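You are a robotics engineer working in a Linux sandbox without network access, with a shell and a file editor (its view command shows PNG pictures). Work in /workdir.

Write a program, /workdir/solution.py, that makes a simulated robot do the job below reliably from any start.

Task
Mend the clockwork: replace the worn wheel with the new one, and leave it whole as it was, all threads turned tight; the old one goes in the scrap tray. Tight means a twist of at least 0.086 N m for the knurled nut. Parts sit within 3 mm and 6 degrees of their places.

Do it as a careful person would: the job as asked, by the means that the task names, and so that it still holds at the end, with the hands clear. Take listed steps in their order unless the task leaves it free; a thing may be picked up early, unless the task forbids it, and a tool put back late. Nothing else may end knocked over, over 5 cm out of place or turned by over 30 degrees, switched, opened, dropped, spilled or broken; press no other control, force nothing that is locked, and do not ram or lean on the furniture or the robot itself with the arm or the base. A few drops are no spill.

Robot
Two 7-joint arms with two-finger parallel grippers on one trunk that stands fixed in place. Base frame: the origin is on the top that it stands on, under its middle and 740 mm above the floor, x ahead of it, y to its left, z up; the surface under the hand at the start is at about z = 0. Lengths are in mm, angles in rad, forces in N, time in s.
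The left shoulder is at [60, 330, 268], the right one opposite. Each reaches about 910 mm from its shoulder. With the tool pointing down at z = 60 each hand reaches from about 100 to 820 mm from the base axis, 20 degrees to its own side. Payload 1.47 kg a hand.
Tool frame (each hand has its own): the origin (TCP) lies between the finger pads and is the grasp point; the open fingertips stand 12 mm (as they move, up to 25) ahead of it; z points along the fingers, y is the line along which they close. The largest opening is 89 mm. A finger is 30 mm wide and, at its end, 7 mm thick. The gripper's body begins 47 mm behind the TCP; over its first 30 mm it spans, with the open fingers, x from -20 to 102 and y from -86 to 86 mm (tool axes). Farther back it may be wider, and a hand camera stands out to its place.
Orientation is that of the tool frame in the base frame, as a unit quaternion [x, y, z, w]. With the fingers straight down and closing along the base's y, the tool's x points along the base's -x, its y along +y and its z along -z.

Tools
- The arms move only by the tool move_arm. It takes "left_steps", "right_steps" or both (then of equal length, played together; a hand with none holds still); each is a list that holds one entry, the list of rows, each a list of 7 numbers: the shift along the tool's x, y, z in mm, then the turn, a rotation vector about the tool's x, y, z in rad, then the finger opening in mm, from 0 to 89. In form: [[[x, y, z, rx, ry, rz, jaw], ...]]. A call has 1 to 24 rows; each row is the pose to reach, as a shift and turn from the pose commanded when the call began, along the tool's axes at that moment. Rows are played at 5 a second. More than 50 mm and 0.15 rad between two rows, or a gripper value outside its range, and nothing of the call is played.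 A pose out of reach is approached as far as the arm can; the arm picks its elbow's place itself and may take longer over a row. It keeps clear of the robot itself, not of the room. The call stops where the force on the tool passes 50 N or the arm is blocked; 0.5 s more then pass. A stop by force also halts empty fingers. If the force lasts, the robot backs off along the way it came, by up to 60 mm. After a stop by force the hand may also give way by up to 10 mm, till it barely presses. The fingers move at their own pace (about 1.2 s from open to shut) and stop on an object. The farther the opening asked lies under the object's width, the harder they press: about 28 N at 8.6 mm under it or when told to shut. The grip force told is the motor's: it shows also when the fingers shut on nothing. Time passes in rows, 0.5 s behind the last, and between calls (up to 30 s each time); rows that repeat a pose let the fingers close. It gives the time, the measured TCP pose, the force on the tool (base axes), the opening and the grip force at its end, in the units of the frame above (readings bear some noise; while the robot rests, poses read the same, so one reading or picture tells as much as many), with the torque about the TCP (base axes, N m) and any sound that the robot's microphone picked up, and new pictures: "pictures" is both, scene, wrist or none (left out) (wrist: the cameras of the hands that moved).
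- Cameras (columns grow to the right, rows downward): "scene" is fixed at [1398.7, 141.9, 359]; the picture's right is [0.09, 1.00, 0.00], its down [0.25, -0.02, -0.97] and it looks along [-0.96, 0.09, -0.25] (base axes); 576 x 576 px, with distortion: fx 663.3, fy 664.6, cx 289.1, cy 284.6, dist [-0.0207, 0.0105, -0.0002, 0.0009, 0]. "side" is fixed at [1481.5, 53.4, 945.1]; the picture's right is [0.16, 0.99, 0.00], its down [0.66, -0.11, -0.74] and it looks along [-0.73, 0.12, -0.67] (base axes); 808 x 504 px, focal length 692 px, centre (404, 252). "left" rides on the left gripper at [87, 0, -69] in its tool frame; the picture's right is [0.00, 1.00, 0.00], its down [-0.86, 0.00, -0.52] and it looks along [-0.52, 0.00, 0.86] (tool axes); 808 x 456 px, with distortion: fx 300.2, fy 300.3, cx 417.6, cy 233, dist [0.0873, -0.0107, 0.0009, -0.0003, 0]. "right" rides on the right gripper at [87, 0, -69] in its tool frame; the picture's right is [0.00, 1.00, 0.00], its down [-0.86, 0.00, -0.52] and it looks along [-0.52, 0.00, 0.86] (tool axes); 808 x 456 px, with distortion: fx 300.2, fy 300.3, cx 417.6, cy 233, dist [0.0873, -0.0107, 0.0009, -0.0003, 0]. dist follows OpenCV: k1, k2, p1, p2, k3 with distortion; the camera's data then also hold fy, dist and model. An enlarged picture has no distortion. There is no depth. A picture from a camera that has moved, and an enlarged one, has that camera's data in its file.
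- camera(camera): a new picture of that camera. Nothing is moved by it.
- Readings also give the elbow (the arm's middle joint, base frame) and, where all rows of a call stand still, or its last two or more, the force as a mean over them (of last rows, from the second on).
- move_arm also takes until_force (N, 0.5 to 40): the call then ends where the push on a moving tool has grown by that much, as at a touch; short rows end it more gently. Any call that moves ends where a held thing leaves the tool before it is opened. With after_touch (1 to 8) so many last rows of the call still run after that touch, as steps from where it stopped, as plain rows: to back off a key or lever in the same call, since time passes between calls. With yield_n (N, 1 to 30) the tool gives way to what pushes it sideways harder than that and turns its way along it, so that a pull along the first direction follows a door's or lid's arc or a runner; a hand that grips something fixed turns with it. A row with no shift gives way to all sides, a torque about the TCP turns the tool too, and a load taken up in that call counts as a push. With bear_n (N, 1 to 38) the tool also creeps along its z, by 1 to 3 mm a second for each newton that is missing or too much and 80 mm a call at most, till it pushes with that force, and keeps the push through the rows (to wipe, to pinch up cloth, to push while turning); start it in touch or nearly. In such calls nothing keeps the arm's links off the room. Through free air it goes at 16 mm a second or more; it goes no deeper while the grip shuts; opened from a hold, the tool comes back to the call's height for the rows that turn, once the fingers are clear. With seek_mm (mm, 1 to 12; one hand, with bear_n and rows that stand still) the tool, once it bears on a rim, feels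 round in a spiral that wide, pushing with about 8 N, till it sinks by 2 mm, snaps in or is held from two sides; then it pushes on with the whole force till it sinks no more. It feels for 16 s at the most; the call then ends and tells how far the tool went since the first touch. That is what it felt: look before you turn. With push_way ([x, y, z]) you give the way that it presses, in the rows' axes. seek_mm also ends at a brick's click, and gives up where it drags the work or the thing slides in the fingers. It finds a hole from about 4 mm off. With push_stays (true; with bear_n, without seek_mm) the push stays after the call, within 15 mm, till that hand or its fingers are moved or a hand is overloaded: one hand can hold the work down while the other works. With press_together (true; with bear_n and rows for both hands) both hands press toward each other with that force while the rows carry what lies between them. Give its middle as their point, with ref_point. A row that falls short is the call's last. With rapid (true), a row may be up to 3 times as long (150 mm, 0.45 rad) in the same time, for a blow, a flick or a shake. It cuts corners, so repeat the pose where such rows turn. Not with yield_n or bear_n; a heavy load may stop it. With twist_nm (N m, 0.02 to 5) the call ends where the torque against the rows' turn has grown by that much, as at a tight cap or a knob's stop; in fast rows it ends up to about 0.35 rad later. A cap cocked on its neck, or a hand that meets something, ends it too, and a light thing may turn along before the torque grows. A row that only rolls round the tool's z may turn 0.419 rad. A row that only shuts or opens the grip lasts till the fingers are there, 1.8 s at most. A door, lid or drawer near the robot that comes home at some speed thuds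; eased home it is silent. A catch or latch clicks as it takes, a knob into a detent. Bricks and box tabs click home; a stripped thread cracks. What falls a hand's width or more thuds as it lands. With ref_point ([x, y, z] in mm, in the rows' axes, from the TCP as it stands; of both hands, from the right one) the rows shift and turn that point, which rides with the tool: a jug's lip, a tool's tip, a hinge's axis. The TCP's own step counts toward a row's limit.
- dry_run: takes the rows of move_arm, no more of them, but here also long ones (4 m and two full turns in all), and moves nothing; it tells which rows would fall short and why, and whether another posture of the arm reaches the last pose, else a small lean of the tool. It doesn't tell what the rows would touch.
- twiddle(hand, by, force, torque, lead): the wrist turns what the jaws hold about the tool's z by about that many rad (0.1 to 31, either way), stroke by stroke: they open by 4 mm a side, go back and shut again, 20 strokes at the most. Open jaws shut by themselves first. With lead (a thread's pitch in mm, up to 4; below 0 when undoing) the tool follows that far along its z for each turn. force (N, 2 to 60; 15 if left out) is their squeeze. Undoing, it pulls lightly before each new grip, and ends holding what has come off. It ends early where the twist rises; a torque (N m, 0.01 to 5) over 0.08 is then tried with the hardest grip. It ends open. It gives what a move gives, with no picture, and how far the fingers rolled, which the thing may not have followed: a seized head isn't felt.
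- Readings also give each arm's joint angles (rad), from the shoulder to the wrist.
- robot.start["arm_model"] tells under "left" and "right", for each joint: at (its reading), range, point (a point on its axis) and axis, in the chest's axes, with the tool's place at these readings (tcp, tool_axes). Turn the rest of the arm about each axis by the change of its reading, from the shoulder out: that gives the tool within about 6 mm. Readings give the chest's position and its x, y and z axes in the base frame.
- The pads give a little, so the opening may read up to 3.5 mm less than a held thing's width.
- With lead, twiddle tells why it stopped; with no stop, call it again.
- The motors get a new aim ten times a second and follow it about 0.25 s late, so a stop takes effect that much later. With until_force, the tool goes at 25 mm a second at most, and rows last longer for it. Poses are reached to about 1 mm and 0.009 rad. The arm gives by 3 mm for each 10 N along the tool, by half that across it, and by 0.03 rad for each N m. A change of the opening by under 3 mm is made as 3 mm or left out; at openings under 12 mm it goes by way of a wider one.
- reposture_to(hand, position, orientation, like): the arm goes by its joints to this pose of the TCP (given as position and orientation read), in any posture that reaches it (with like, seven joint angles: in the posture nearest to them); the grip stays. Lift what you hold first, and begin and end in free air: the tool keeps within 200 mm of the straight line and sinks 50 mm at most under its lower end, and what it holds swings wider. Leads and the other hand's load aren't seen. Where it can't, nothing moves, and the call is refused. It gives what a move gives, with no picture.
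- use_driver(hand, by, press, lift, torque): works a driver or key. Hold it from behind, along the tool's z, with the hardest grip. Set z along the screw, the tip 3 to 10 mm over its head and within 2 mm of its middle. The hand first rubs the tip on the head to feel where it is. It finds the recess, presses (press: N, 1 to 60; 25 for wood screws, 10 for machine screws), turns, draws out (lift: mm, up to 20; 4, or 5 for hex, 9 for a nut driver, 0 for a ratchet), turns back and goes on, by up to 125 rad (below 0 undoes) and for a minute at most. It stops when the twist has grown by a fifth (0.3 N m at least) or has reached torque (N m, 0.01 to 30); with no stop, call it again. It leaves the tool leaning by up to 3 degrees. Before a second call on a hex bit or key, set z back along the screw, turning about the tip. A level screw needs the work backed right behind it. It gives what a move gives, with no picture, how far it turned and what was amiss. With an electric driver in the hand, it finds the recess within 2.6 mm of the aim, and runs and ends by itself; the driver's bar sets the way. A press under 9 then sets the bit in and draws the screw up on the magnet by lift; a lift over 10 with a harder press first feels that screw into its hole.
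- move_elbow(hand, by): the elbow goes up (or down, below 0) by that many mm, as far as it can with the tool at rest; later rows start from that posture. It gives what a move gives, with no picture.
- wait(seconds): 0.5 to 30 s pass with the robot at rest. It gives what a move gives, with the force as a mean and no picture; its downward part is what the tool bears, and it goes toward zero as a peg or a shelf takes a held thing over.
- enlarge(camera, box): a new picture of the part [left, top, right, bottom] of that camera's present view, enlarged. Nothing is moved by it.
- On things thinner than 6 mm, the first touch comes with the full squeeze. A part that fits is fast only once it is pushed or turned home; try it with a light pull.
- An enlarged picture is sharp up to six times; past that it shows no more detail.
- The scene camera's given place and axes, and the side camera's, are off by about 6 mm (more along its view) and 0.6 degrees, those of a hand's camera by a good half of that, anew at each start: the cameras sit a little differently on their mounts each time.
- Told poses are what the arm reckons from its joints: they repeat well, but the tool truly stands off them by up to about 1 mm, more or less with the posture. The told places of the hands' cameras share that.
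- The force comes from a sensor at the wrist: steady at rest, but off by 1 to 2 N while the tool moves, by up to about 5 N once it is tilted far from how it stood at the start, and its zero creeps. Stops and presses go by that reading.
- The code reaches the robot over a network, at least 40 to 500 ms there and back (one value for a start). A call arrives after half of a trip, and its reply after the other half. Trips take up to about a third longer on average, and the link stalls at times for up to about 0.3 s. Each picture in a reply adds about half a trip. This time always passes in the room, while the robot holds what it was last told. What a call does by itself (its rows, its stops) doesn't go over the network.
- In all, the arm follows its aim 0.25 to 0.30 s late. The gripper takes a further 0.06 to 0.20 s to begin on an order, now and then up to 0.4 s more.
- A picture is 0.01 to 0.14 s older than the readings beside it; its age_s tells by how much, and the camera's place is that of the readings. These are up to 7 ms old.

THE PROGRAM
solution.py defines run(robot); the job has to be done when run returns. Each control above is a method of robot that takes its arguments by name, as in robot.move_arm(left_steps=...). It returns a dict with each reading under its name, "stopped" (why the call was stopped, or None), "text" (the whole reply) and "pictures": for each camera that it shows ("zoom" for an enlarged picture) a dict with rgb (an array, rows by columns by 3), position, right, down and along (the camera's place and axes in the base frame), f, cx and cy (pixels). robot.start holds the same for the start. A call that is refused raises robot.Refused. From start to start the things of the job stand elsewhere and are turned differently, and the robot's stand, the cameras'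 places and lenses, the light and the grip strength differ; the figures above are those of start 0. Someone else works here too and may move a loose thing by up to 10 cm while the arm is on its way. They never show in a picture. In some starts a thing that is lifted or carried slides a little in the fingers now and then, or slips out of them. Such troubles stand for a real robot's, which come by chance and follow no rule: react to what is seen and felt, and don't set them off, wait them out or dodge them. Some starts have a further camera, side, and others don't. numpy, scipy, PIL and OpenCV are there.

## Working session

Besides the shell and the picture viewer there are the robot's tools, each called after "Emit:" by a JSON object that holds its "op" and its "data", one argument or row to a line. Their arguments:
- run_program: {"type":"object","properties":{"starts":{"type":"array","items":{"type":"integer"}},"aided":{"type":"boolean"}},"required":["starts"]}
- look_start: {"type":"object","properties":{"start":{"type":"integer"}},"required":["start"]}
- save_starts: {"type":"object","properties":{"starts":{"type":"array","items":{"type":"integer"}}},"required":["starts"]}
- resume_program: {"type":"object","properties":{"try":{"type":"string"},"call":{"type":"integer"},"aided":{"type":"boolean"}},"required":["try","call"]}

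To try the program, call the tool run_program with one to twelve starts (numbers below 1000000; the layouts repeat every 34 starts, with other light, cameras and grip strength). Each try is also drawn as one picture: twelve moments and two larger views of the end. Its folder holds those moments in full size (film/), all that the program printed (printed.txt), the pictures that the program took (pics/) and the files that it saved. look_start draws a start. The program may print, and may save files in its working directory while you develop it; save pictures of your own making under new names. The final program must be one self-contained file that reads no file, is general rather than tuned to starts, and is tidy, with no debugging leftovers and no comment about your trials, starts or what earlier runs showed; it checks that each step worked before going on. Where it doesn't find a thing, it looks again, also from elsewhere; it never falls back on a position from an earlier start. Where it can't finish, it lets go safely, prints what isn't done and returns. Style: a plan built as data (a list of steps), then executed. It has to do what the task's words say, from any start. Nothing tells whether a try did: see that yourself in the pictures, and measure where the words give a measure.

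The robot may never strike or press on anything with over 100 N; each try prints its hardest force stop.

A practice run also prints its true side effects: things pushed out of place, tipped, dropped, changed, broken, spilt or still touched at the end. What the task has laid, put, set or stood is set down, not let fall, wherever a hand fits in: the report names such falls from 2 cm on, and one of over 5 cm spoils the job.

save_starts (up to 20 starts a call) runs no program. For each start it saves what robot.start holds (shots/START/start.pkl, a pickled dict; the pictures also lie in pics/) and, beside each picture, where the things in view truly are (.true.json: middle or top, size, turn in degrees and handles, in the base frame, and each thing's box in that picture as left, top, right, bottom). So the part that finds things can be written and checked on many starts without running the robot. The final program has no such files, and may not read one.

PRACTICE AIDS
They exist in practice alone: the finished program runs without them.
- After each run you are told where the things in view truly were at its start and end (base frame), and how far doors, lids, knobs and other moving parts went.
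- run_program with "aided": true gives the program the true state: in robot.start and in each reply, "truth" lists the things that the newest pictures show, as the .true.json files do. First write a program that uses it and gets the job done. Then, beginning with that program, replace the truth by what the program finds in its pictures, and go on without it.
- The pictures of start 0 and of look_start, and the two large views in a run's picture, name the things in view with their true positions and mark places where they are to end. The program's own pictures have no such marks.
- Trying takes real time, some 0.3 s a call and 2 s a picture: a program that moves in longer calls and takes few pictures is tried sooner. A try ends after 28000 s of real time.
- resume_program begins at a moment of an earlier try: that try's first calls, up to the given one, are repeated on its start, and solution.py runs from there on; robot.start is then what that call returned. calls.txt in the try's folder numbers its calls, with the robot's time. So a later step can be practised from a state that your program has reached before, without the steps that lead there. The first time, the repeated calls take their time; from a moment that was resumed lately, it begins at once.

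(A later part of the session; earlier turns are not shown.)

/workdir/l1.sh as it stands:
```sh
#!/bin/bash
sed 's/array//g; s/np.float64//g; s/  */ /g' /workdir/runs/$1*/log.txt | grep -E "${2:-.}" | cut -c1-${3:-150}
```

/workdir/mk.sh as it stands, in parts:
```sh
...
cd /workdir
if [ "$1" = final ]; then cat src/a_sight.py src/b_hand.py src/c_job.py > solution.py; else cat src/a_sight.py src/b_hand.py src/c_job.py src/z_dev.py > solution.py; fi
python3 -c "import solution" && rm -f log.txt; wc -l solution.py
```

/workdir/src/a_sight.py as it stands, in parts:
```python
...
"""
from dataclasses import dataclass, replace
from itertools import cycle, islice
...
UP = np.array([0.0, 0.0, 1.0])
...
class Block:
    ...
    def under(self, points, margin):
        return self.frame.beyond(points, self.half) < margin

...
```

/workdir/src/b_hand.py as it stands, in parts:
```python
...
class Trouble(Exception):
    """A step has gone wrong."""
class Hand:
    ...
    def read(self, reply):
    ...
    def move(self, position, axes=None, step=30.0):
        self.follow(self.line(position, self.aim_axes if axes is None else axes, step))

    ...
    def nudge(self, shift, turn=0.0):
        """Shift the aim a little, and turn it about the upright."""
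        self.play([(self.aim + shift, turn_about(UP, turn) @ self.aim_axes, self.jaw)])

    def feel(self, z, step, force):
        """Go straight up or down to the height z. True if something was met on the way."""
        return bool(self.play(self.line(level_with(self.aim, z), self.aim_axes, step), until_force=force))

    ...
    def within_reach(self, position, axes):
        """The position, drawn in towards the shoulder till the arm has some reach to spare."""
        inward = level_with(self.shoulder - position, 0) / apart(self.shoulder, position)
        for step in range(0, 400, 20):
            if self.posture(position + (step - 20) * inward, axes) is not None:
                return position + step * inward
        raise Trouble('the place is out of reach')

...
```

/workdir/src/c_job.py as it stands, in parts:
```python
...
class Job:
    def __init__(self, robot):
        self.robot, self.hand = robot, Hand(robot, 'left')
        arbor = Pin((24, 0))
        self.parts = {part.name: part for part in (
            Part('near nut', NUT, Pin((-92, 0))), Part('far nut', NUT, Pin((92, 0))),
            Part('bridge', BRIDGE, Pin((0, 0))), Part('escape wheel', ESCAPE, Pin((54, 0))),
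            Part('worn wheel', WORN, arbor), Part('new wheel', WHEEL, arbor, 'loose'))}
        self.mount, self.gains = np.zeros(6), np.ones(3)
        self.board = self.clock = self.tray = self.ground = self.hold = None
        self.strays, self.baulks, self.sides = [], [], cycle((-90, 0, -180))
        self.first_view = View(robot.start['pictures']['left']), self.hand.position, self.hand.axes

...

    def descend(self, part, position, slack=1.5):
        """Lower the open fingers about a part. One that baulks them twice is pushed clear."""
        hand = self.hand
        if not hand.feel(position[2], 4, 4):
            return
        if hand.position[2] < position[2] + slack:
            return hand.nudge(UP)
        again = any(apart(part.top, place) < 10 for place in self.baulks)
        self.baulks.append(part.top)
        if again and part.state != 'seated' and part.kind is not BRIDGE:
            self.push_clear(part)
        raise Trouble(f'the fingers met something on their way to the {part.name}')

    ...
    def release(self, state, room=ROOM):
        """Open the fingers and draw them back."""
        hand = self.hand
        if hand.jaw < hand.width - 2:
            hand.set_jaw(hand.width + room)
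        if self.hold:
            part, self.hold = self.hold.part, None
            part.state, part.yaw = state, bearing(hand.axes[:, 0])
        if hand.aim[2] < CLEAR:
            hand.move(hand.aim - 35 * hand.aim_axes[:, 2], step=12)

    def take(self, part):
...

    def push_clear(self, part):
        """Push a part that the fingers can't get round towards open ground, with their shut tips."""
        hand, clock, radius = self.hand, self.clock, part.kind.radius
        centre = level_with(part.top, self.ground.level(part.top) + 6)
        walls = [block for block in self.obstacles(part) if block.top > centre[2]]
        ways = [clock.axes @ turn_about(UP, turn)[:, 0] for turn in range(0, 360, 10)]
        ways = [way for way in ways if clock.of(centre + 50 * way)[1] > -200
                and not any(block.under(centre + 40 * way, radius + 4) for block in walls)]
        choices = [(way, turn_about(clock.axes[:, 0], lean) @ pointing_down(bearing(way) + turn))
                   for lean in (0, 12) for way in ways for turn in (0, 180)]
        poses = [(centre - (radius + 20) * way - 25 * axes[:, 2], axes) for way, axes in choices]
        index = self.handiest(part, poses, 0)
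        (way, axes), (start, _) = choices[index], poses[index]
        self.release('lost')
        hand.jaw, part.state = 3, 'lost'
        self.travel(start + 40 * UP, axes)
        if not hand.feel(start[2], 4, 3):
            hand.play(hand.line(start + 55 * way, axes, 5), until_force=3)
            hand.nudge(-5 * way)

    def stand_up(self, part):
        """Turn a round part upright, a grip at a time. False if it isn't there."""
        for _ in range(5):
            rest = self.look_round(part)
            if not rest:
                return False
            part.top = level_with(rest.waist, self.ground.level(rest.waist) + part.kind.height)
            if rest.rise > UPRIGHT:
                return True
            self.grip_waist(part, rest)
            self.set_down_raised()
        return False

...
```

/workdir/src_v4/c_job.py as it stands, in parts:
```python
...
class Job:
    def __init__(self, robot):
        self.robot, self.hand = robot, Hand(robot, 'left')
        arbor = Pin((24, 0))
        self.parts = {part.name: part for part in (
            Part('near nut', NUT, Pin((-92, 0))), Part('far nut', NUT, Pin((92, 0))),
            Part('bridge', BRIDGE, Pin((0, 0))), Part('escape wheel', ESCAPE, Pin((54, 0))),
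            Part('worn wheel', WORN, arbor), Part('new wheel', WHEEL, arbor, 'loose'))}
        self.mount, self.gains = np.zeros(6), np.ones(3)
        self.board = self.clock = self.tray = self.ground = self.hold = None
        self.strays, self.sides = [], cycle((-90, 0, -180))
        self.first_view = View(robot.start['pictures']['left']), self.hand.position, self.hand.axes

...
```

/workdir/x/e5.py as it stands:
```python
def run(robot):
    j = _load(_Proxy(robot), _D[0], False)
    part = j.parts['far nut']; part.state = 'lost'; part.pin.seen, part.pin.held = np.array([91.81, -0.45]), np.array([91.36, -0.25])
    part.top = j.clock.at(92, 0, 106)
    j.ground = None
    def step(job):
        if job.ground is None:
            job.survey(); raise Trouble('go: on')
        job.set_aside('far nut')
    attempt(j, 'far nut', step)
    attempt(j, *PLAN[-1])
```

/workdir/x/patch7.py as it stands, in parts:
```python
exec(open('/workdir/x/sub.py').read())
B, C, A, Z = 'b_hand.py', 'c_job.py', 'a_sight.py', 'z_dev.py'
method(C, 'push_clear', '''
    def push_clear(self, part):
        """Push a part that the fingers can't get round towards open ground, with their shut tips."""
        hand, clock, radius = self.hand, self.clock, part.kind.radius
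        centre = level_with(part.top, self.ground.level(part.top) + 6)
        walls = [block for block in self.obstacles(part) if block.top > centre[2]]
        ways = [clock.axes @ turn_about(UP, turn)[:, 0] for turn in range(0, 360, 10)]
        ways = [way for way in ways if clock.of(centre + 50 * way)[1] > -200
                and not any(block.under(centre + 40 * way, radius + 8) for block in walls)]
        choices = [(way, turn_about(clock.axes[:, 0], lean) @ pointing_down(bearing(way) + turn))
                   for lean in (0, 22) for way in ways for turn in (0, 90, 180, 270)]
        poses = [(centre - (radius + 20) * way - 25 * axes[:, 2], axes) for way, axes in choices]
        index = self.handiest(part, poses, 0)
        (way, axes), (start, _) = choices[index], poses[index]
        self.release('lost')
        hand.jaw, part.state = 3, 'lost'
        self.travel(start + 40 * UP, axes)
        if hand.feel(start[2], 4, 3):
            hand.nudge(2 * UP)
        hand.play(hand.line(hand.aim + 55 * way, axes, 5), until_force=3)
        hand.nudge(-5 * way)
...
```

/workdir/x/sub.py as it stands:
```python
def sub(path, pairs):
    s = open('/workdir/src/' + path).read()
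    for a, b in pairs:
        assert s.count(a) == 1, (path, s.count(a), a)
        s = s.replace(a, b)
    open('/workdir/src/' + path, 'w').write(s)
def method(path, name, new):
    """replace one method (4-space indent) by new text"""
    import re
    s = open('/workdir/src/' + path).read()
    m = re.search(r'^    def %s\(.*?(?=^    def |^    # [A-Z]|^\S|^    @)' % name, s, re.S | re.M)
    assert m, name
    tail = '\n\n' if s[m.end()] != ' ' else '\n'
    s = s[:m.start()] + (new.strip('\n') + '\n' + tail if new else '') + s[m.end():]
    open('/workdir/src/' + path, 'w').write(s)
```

Emit:
{"op": "resume_program", "data": {
  "try": "032_start238",
  "call": 125
}}

```text
start 238: the program ran to its end; ended at 381 s after 48 calls; force stops 0; side effects: none; picture: runs/035_start238/film.png
truly, at the start (base frame, mm): barrel wheel middle [573.0, 212.0, 50.0], turned 45.0 degrees; six spoke wheel middle [598.0, 238.0, 53.0], turned 45.0 degrees; escape wheel middle [643.0, 282.0, 60.0], turned 45.0 degrees; new wheel middle [518.0, -35.0, 21.0], turned -85.0 degrees; movement bridge middle [605.0, 244.0, 85.0], turned 45.0 degrees; knurled nut middle [539.0, 179.0, 98.0], turned 45.0 degrees; knurled nut middle [670.0, 309.0, 98.0], turned 45.0 degrees; worn wheel middle [621.0, 261.0, 57.0], turned 45.0 degrees; scrap tray top [803.0, 258.0, 16.0], turned 45.0 degrees; clock leaflet middle [479.0, 473.0, 133.0], turned 34.0 degrees; green project board middle [647.0, 202.0, 16.0], turned 45.0 degrees; clockwork middle [605.0, 244.0, 55.0], turned 45.0 degrees
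truly, at the end (base frame, mm): barrel wheel middle [573.0, 212.0, 50.0], turned 45.0 degrees; six spoke wheel middle [598.0, 238.0, 53.0], turned 45.0 degrees; escape wheel middle [643.0, 282.0, 60.0], turned 45.0 degrees; new wheel middle [518.0, -35.0, 21.0], turned -85.0 degrees; movement bridge middle [605.0, 244.0, 85.0], turned 45.0 degrees; knurled nut middle [631.0, 82.0, 20.0], turned 97.0 degrees; knurled nut middle [748.0, 301.0, 20.0], turned -20.0 degrees; worn wheel middle [622.0, 261.0, 57.0], turned 45.0 degrees; scrap tray top [823.0, 271.0, 16.0], turned 33.0 degrees; clockwork middle [605.0, 244.0, 55.0], turned 45.0 degrees; green project board middle [647.0, 202.0, 16.0], turned 45.0 degrees; scrap tray middle [823.0, 271.0, 23.0], turned 33.0 degrees; clock leaflet middle [479.0, 473.0, 133.0], turned 34.0 degrees
far nut: go: on
far nut: the fingers met something on their way to the far nut
far nut: the fingers met something on their way to the far nut
far nut: the left hand did not get where it was sent (out of reach)
far nut: the left hand did not get where it was sent (out of reach)
far nut: the left hand did not get where it was sent (out of reach)
far nut: the left hand did not get where it was sent (out of reach)
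far nut: the left hand did not get where it was sent (out of reach)
far nut: the left hand did not get where it was sent (out of reach)
far nut: the left hand did not get where it was sent (out of reach)
```

```bash
cd /workdir && ./l1.sh 035 "." 170 | sed -n 28,70p; sed -n 30,50p runs/035_start238/calls.txt
```

```text
 26 341.4 rings 0.52
 26 341.4 rest (([ 92.94, -69.27, 18.25]), -45, -90)
 26 341.4 handiest 0 of 2 [ 99.3 -75.64 35.25]
 29 346.1 rings 0.91
 29 346.1 rings 0.46
 29 346.1 rest (([ 92.93, -69.1 , 18.25]), -45, -90)
 31 349.7 feel to 40.0 True p [728.7 260.3 55.9] e [ 0.39 -0.3 0. ] F [ 0.3 -0.2 1.5] Tz 0.01 w 45.2
 31 349.7 handiest 16 of 32 [ 61.43 -80.03 42.45]
 33 354.8 JOINTS [0.459, 1.012, -0.607, 0.848, 0.367, 1.545, 0.984] [705.1 230.9 141.5]
 34 356.2 JOINTS [0.476, 1.054, -0.585, 0.949, 0.377, 1.414, 0.979] [704.7 230.2 82. ]
 35 358.9 JOINTS [0.496, 1.112, -0.611, 0.979, 0.428, 1.346, 0.963] [705. 230.3 42.4]
 35 358.9 feel to 42.5 False p [705. 230.3 42.4] e [ 0.23 -0.2 -0.05] F [0.5 0.3 0.4] Tz 0.03 w 2.6
 36 362.6 JOINTS [0.311, 1.269, -0.583, 0.639, 0.419, 1.477, 0.951] [736. 275.5 42.6]
 37 363.5 JOINTS [0.33, 1.25, -0.585, 0.681, 0.419, 1.461, 0.949] [733.4 272.1 42.5]
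 37 363.5 nudge [-2.86 -4.1 -0. ] 0 p [733.4 272.1 42.5] e [-0.03 0.54 0.05] F [0.8 0.1 0.4] Tz 0.02 w 3.3
 37 363.5 PUSHED [ 92.94 -69.27 28. ] [111.03 -70.95 42.5 ] [0.8 0.1 0.4]
 37 363.5 TROUBLE far nut: the fingers met something on their way to the far nut p [733.4 272.1 42.5] e [-0.03 0.54 0.05] F [0.8 0.1 0.4] Tz 0.02 w 3.3
 38 365.2 JOINTS [0.211, 1.361, -0.508, 0.312, 0.358, 1.662, 1.019] [737.1 267.1 76.9]
 39 366.7 JOINTS [0.232, 1.304, -0.49, 0.394, 0.333, 1.642, 1.016] [736.3 266.6 87.7]
 39 366.7 TROUBLE far nut: the left hand did not get where it was sent (out of reach) p [736.3 266.6 87.7] e [0. 0. 0.] F [0.7 0. 0.5] Tz 0.03 w 34.3
 40 367.8 JOINTS [0.225, 1.307, -0.483, 0.367, 0.328, 1.662, 1.021] [736.1 266. 93.6]
 40 367.8 TROUBLE far nut: the left hand did not get where it was sent (out of reach) p [736.1 266. 93.6] e [0. 0. 0.] F [0.7 0.1 0.4] Tz 0.02 w 34.3
 41 368.8 JOINTS [0.23, 1.29, -0.48, 0.387, 0.321, 1.658, 1.019] [735.4 265.7 98.3]
 41 368.8 TROUBLE far nut: the left hand did not get where it was sent (out of reach) p [735.4 265.7 98.3] e [0. 0. 0.] F [0.7 0.3 0.4] Tz 0.03 w 34.3
 42 369.8 JOINTS [0.232, 1.276, -0.469, 0.394, 0.311, 1.662, 1.019] [735.3 265. 104.1]
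 42 369.8 TROUBLE far nut: the left hand did not get where it was sent (out of reach) p [735.3 265. 104.1] e [0. 0. 0.] F [0.8 0. 0.4] Tz 0.03 w 34.3
 43 370.9 JOINTS [0.229, 1.281, -0.475, 0.375, 0.316, 1.676, 1.021] [734.8 264.4 108.4]
 43 370.9 TROUBLE far nut: the left hand did not get where it was sent (out of reach) p [734.8 264.4 108.4] e [0. 0. 0.] F [1. 0.2 0.5] Tz 0.03 w 34.3
 44 371.9 JOINTS [0.223, 1.285, -0.476, 0.353, 0.318, 1.691, 1.023] [734.4 264.4 112.2]
 44 371.9 TROUBLE far nut: the left hand did not get where it was sent (out of reach) p [734.4 264.4 112.2] e [0. 0. 0.] F [0.8 0. 0.5] Tz 0.01 w 34.3
 45 373.0 JOINTS [0.213, 1.276, -0.452, 0.332, 0.302, 1.71, 1.026] [733.9 263.5 123.6]
 45 373.0 TROUBLE far nut: the left hand did not get where it was sent (out of reach) p [733.9 263.5 123.6] e [0. 0. 0.] F [0.6 0.5 0.5] Tz 0.03 w 34.3
 45 373.0 STEP take the hand clear
 47 379.4 ELBOW [0.19 0.58 0.17] [ 0.37 0.58 -0.11] [-0.07 0.98 -0.02] dt 1.4 
 48 380.6 ELBOW [ 0.37 0.58 -0.11] [ 0.52 0.61 -0.37] [-0.07 0.28 0.08] dt 1.2 
30 54.4 s enlarge
31 55.6 s move_arm
32 58.0 s move_arm
33 59.5 s move_arm
34 59.8 s enlarge
35 64.1 s move_arm
36 66.4 s move_arm
37 70.8 s move_arm
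38 73.1 s move_arm
39 77.5 s move_arm
40 80.0 s move_arm
41 84.1 s move_arm
42 86.5 s move_arm
43 90.8 s move_arm
44 93.2 s move_arm
45 97.5 s move_arm
46 99.9 s move_arm
47 104.1 s move_arm
48 106.5 s move_arm
49 110.8 s move_arm
50 113.2 s move_arm
```

```bash
cd /workdir && python3 - <<'E'
exec(open('/workdir/x/sub.py').read())
sub('c_job.py',[("block.under(centre + 40 * way, radius + 4)","block.under(centre + 40 * way, radius + 8)"),
("""            hand.move(hand.aim - 35 * hand.aim_axes[:, 2], step=12)
""","""            back = hand.within_reach(hand.aim - 35 * hand.aim_axes[:, 2], hand.aim_axes)
            hand.move(back, step=12)
""")])
sub('c_job.py',[("""            back = hand.within_reach(hand.aim - 35 * hand.aim_axes[:, 2], hand.aim_axes)
            hand.move(back, step=12)
""","""            with suppress(Trouble):  # at full stretch the hand can't go back all the way
                hand.move(hand.aim - 35 * hand.aim_axes[:, 2], step=12)
""")])
sub('a_sight.py',[("from dataclasses import","from contextlib import suppress\nfrom dataclasses import")])
E
./tb.sh x/e5.py runs/032_start238/state_4.pkl
```

```text
(no output)
```

Emit:
{"op": "resume_program", "data": {
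  "try": "032_start238",
  "call": 125
}}

```text
start 238: the program ran to its end; ended at 621 s after 159 calls; force stops 0; side effects: none; picture: runs/036_start238/film.png
truly, at the start (base frame, mm): barrel wheel middle [573.0, 212.0, 50.0], turned 45.0 degrees; six spoke wheel middle [598.0, 238.0, 53.0], turned 45.0 degrees; escape wheel middle [643.0, 282.0, 60.0], turned 45.0 degrees; new wheel middle [518.0, -35.0, 21.0], turned -85.0 degrees; movement bridge middle [605.0, 244.0, 85.0], turned 45.0 degrees; knurled nut middle [539.0, 179.0, 98.0], turned 45.0 degrees; knurled nut middle [670.0, 309.0, 98.0], turned 45.0 degrees; worn wheel middle [621.0, 261.0, 57.0], turned 45.0 degrees; scrap tray top [803.0, 258.0, 16.0], turned 45.0 degrees; clock leaflet middle [479.0, 473.0, 133.0], turned 34.0 degrees; green project board middle [647.0, 202.0, 16.0], turned 45.0 degrees; clockwork middle [605.0, 244.0, 55.0], turned 45.0 degrees
truly, at the end (base frame, mm): barrel wheel middle [573.0, 212.0, 50.0], turned 45.0 degrees; six spoke wheel middle [598.0, 238.0, 53.0], turned 45.0 degrees; escape wheel middle [643.0, 282.0, 60.0], turned 45.0 degrees; new wheel middle [518.0, -35.0, 21.0], turned -85.0 degrees; movement bridge middle [605.0, 244.0, 85.0], turned 45.0 degrees; knurled nut middle [631.0, 82.0, 20.0], turned 97.0 degrees; knurled nut middle [719.0, 261.0, 20.0], turned -9.0 degrees; worn wheel middle [622.0, 261.0, 57.0], turned 45.0 degrees; scrap tray top [803.0, 258.0, 16.0], turned 45.0 degrees; clockwork middle [605.0, 244.0, 55.0], turned 45.0 degrees; green project board middle [647.0, 202.0, 16.0], turned 45.0 degrees; scrap tray middle [803.0, 258.0, 23.0], turned 45.0 degrees; clock leaflet middle [479.0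, 473.0, 133.0], turned 34.0 degrees
far nut: go: on
far nut: the fingers met something on their way to the far nut
far nut: the left hand did not get where it was sent (out of reach)
far nut: the left hand did not get where it was sent (out of reach)
far nut: the left hand did not get where it was sent (out of reach)
far nut: the left hand did not get where it was sent (out of reach)
far nut: the left hand did not get where it was sent (out of reach)
far nut: the left hand did not get where it was sent (out of reach)
far nut: the left hand did not get where it was sent (out of reach)
far nut: the left hand did not get where it was sent (out of reach)
```

```bash
cd /workdir && grep -l "fingers met" runs/*/printed.txt; cat runs/02[5-9]*/printed.txt runs/03[02]*/printed.txt | sed 's/^[^:]*: //' | sed 's/near nut\|far nut/nut/; s/new wheel\|worn wheel\|escape wheel/wheel/' | sort | uniq -c | sort -rn; ls -d runs/02[5-9]* runs/03[02]* | wc -l
```

```text
runs/029_start210/printed.txt
runs/029_start211/printed.txt
runs/030_start221/printed.txt
runs/032_start238/printed.txt
runs/033_start238/printed.txt
runs/034_start238/printed.txt
runs/035_start238/printed.txt
runs/036_start238/printed.txt
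     25 The clockwork is mended.
     18 it slipped out of the fingers
      9 the wheel is not to be found
      9 the fingers met something on their way to the nut
      7 the bridge is not to be found
      6 the wheel does not stand where it stood
      5 the fingers missed the nut
      5 the bridge has slid between the fingers
      4 the nut has slid between the fingers
      2 the left hand did not get where it was sent (stopped in row 11 (left hand): the arm was blocked (upper arm on something outside); the commanded pose is now the measured one)
      2 the fingers met something on their way to the wheel
      2 the bridge does not stand where it stood
      2   File "solution.py", line 1348, in g
      2     r = f(self, *a, **k)
      1 unscrew the nut; lift off the bridge; lift off the wheel; put the worn wheel in the scrap tray; fit the new wheel; refit the escape wheel; refit the bridge; screw the far nut tight; screw the near nut tight; take the hand clear
      1 the wheel has slid between the fingers
      1 the wheel has moved
      1 the nut does not stand where it stood
      1 the fingers missed the wheel
      1 the fingers met something on their way to the bridge
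      1 something is in the way of the nut
      1 refit the wheel; refit the bridge; screw the nut tight; screw the near nut tight; take the hand clear
      1 refit the bridge; screw the nut tight; screw the near nut tight; take the hand clear
      1 lift off the wheel; put the worn wheel in the scrap tray; fit the new wheel; refit the escape wheel; refit the bridge; screw the nut tight; screw the near nut tight; take the hand clear
      1 fit the wheel; refit the escape wheel; refit the bridge; screw the nut tight; screw the near nut tight; take the hand clear
      1 [600.8, 1.5, 248.4] [[-0.17048843269925018, -0.9853576192981015, -0.0020140523653614986], [-0.9853336186740853, 0.17049843295925693, -0.006924180028680744], [0.00716618632084434, 0.0008040209045435177, -0.9999739993239822]]
      1 Traceback (most recent call last):
      1   File "solution.py", line 1465, in run
      1   File "solution.py", line 1127, in set_down_raised
      1   File "solution.py", line 1022, in lower
      1   File "<frozen runpy>", line 88, in _run_code
      1   File "<frozen runpy>", line 203, in _run_module_as_main
      1     ~~~~~~~~~~^^^^^^^^^^^^
      1     self.lower(spot, axes)
      1     raise Trouble(f'something is in the way of the {hold.part.name}')
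      1     j.grip_waist(part, rest); j.set_down_raised()
      1                               ~~~~~~~~~~~~~~~~~^^
34
```

```bash
cd /workdir && for s in 029_start210 029_start211 030_start221; do echo == $s; cat runs/$s/printed.txt | cut -c1-120; done; ./l1.sh 029_start210 "fingers met|rest|feel to.*True" 150 | head -30
```

```text
== 029_start210
lift off the escape wheel: it slipped out of the fingers
fit the new wheel: the fingers met something on their way to the new wheel
refit the escape wheel: it slipped out of the fingers
refit the escape wheel: the escape wheel is not to be found
refit the escape wheel: the escape wheel is not to be found
refit the escape wheel: the escape wheel is not to be found
refit the escape wheel: the escape wheel is not to be found
Not done: refit the escape wheel; refit the bridge; screw the far nut tight; screw the near nut tight; take the hand cle
== 029_start211
lift off the escape wheel: it slipped out of the fingers
lift off the escape wheel: the fingers met something on their way to the escape wheel
lift off the escape wheel: it slipped out of the fingers
lift off the escape wheel: it slipped out of the fingers
lift off the escape wheel: the escape wheel is not to be found
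Not done: lift off the escape wheel; put the worn wheel in the scrap tray; fit the new wheel; refit the escape wheel; re
== 030_start221
refit the bridge: the fingers met something on their way to the bridge
refit the bridge: the bridge does not stand where it stood
The clockwork is mended.
 47 100.9 feel to 127.9 True p [468.8 249.7 121.6] e [ 0.01 -0.22 0. ] F [-0.4 0.2 -0.2] Tz 0.0 w 23.7
 51 109.2 feel to 128.3 True p [468.5 249.6 122.5] e [-0.25 -0.35 0. ] F [-0.2 0. -0.2] Tz 0.0 w 23.1
 55 117.4 feel to 128.7 True p [468.9 249.9 122.7] e [ 0.15 -0.02 0. ] F [-0.3 0.2 -0.3] Tz 0.0 w 23.7
 59 125.6 feel to 129.0 True p [468.6 249.6 122.9] e [-0.15 -0.33 0. ] F [-0.2 -0.2 -0.2] Tz 0.01 w 23.7
 69 145.7 feel to 35.5 True p [545.7 173.3 40.1] e [0.23 0.04 0. ] F [-0.2 0.1 0.2] Tz -0.01 w 23.1
 101 223.5 feel to 127.9 True p [599.1 380.3 122. ] e [0.51 0.44 0. ] F [-0.4 1.2 -0.4] Tz -0.01 w 23.7
 105 232.0 feel to 128.3 True p [598.8 379.9 122.1] e [ 0.26 -0.1 0. ] F [-0.4 -0.1 -0.5] Tz 0.01 w 23.1
 109 240.2 feel to 128.7 True p [598.8 380.1 122.6] e [0.27 0.11 0. ] F [-0.4 0.2 -0.3] Tz 0.0 w 23.7
 113 248.5 feel to 129.0 True p [598.9 380.2 123.1] e [0.41 0.18 0. ] F [-0.2 0.1 -0.5] Tz 0.0 w 23.7
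 123 268.5 feel to 35.5 True p [643.9 270.1 40.4] e [ 0.65 -0.43 0. ] F [-0.1 0.1 -0.1] Tz -0.02 w 23.1
 143 300.9 feel to 24.5 True p [366.5 105.9 30. ] e [0.08 0.14 0. ] F [-0.3 0.2 -2.5] Tz -0.02 w 20.1
 176 346.3 rest (([ -3.93, -104.09, 46.72]), 86, 82)
 190 371.5 feel to 57.1 True p [472.7 -1.1 62.1] e [ 0.51 -0.35 0. ] F [0. 0.1 0. ] Tz -0.01 w 12.9
 214 409.5 feel to 66.1 True p [721.1 327.5 71.1] e [0.6 0.37 0. ] F [-0.1 -0.1 -0.1] Tz -0.02 w 12.9
 226 426.2 feel to 67.5 True p [410.8 191.7 67. ] e [0.43 0.18 0. ] F [-0.4 -0.3 0.2] Tz -0.02 w 23.1
 226 426.2 TROUBLE Trouble('the fingers met something on their way to the new wheel') p [410.8 191.7 67. ] e [0.43 0.18 0. ] F [-0.4 -0.3 0.2] Tz -0.0
 249 455.3 feel to 88.0 True p [550.4 331.4 91. ] e [0. 0.42 0. ] F [-0.4 -0.3 0. ] Tz -0.01 w 12.9
```

```bash
cd /workdir && mkdir -p src_v5 && cp src/*.py src_v5/ && python3 - <<'E'
import re
exec(open('/workdir/x/sub.py').read())
s=open('src/c_job.py').read()
a=s.index("    def push_clear"); b=s.index("    def stand_up")
open('src/c_job.py','w').write(s[:a]+s[b:])
method('c_job.py','descend','''    def descend(self, part, position, slack=1.5):
        """Lower the open fingers about a part."""
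        hand = self.hand
        if hand.feel(position[2], 4, 4):
            if hand.position[2] > position[2] + slack:
                raise Trouble(f'the fingers met something on their way to the {part.name}')
            hand.nudge(UP)
''')
sub('c_job.py',[("self.strays, self.baulks, self.sides = [], [], cycle","self.strays, self.sides = [], cycle")])
E
./mk.sh; grep -n "def descend" -A12 src/c_job.py
```

```text
1560 solution.py
249:    def descend(self, part, position, slack=1.5):
250-        """Lower the open fingers about a part."""
251-        hand = self.hand
252-        if hand.feel(position[2], 4, 4):
253-            if hand.position[2] > position[2] + slack:
254-                raise Trouble(f'the fingers met something on their way to the {part.name}')
255-            hand.nudge(UP)
256-
257-    def shut_on(self, part, width):
258-        self.hand.set_jaw(width - ROOM)
259-        if abs(self.hand.width - width) > 3:
260-            raise Trouble(f'the fingers missed the {part.name}')
261-
```

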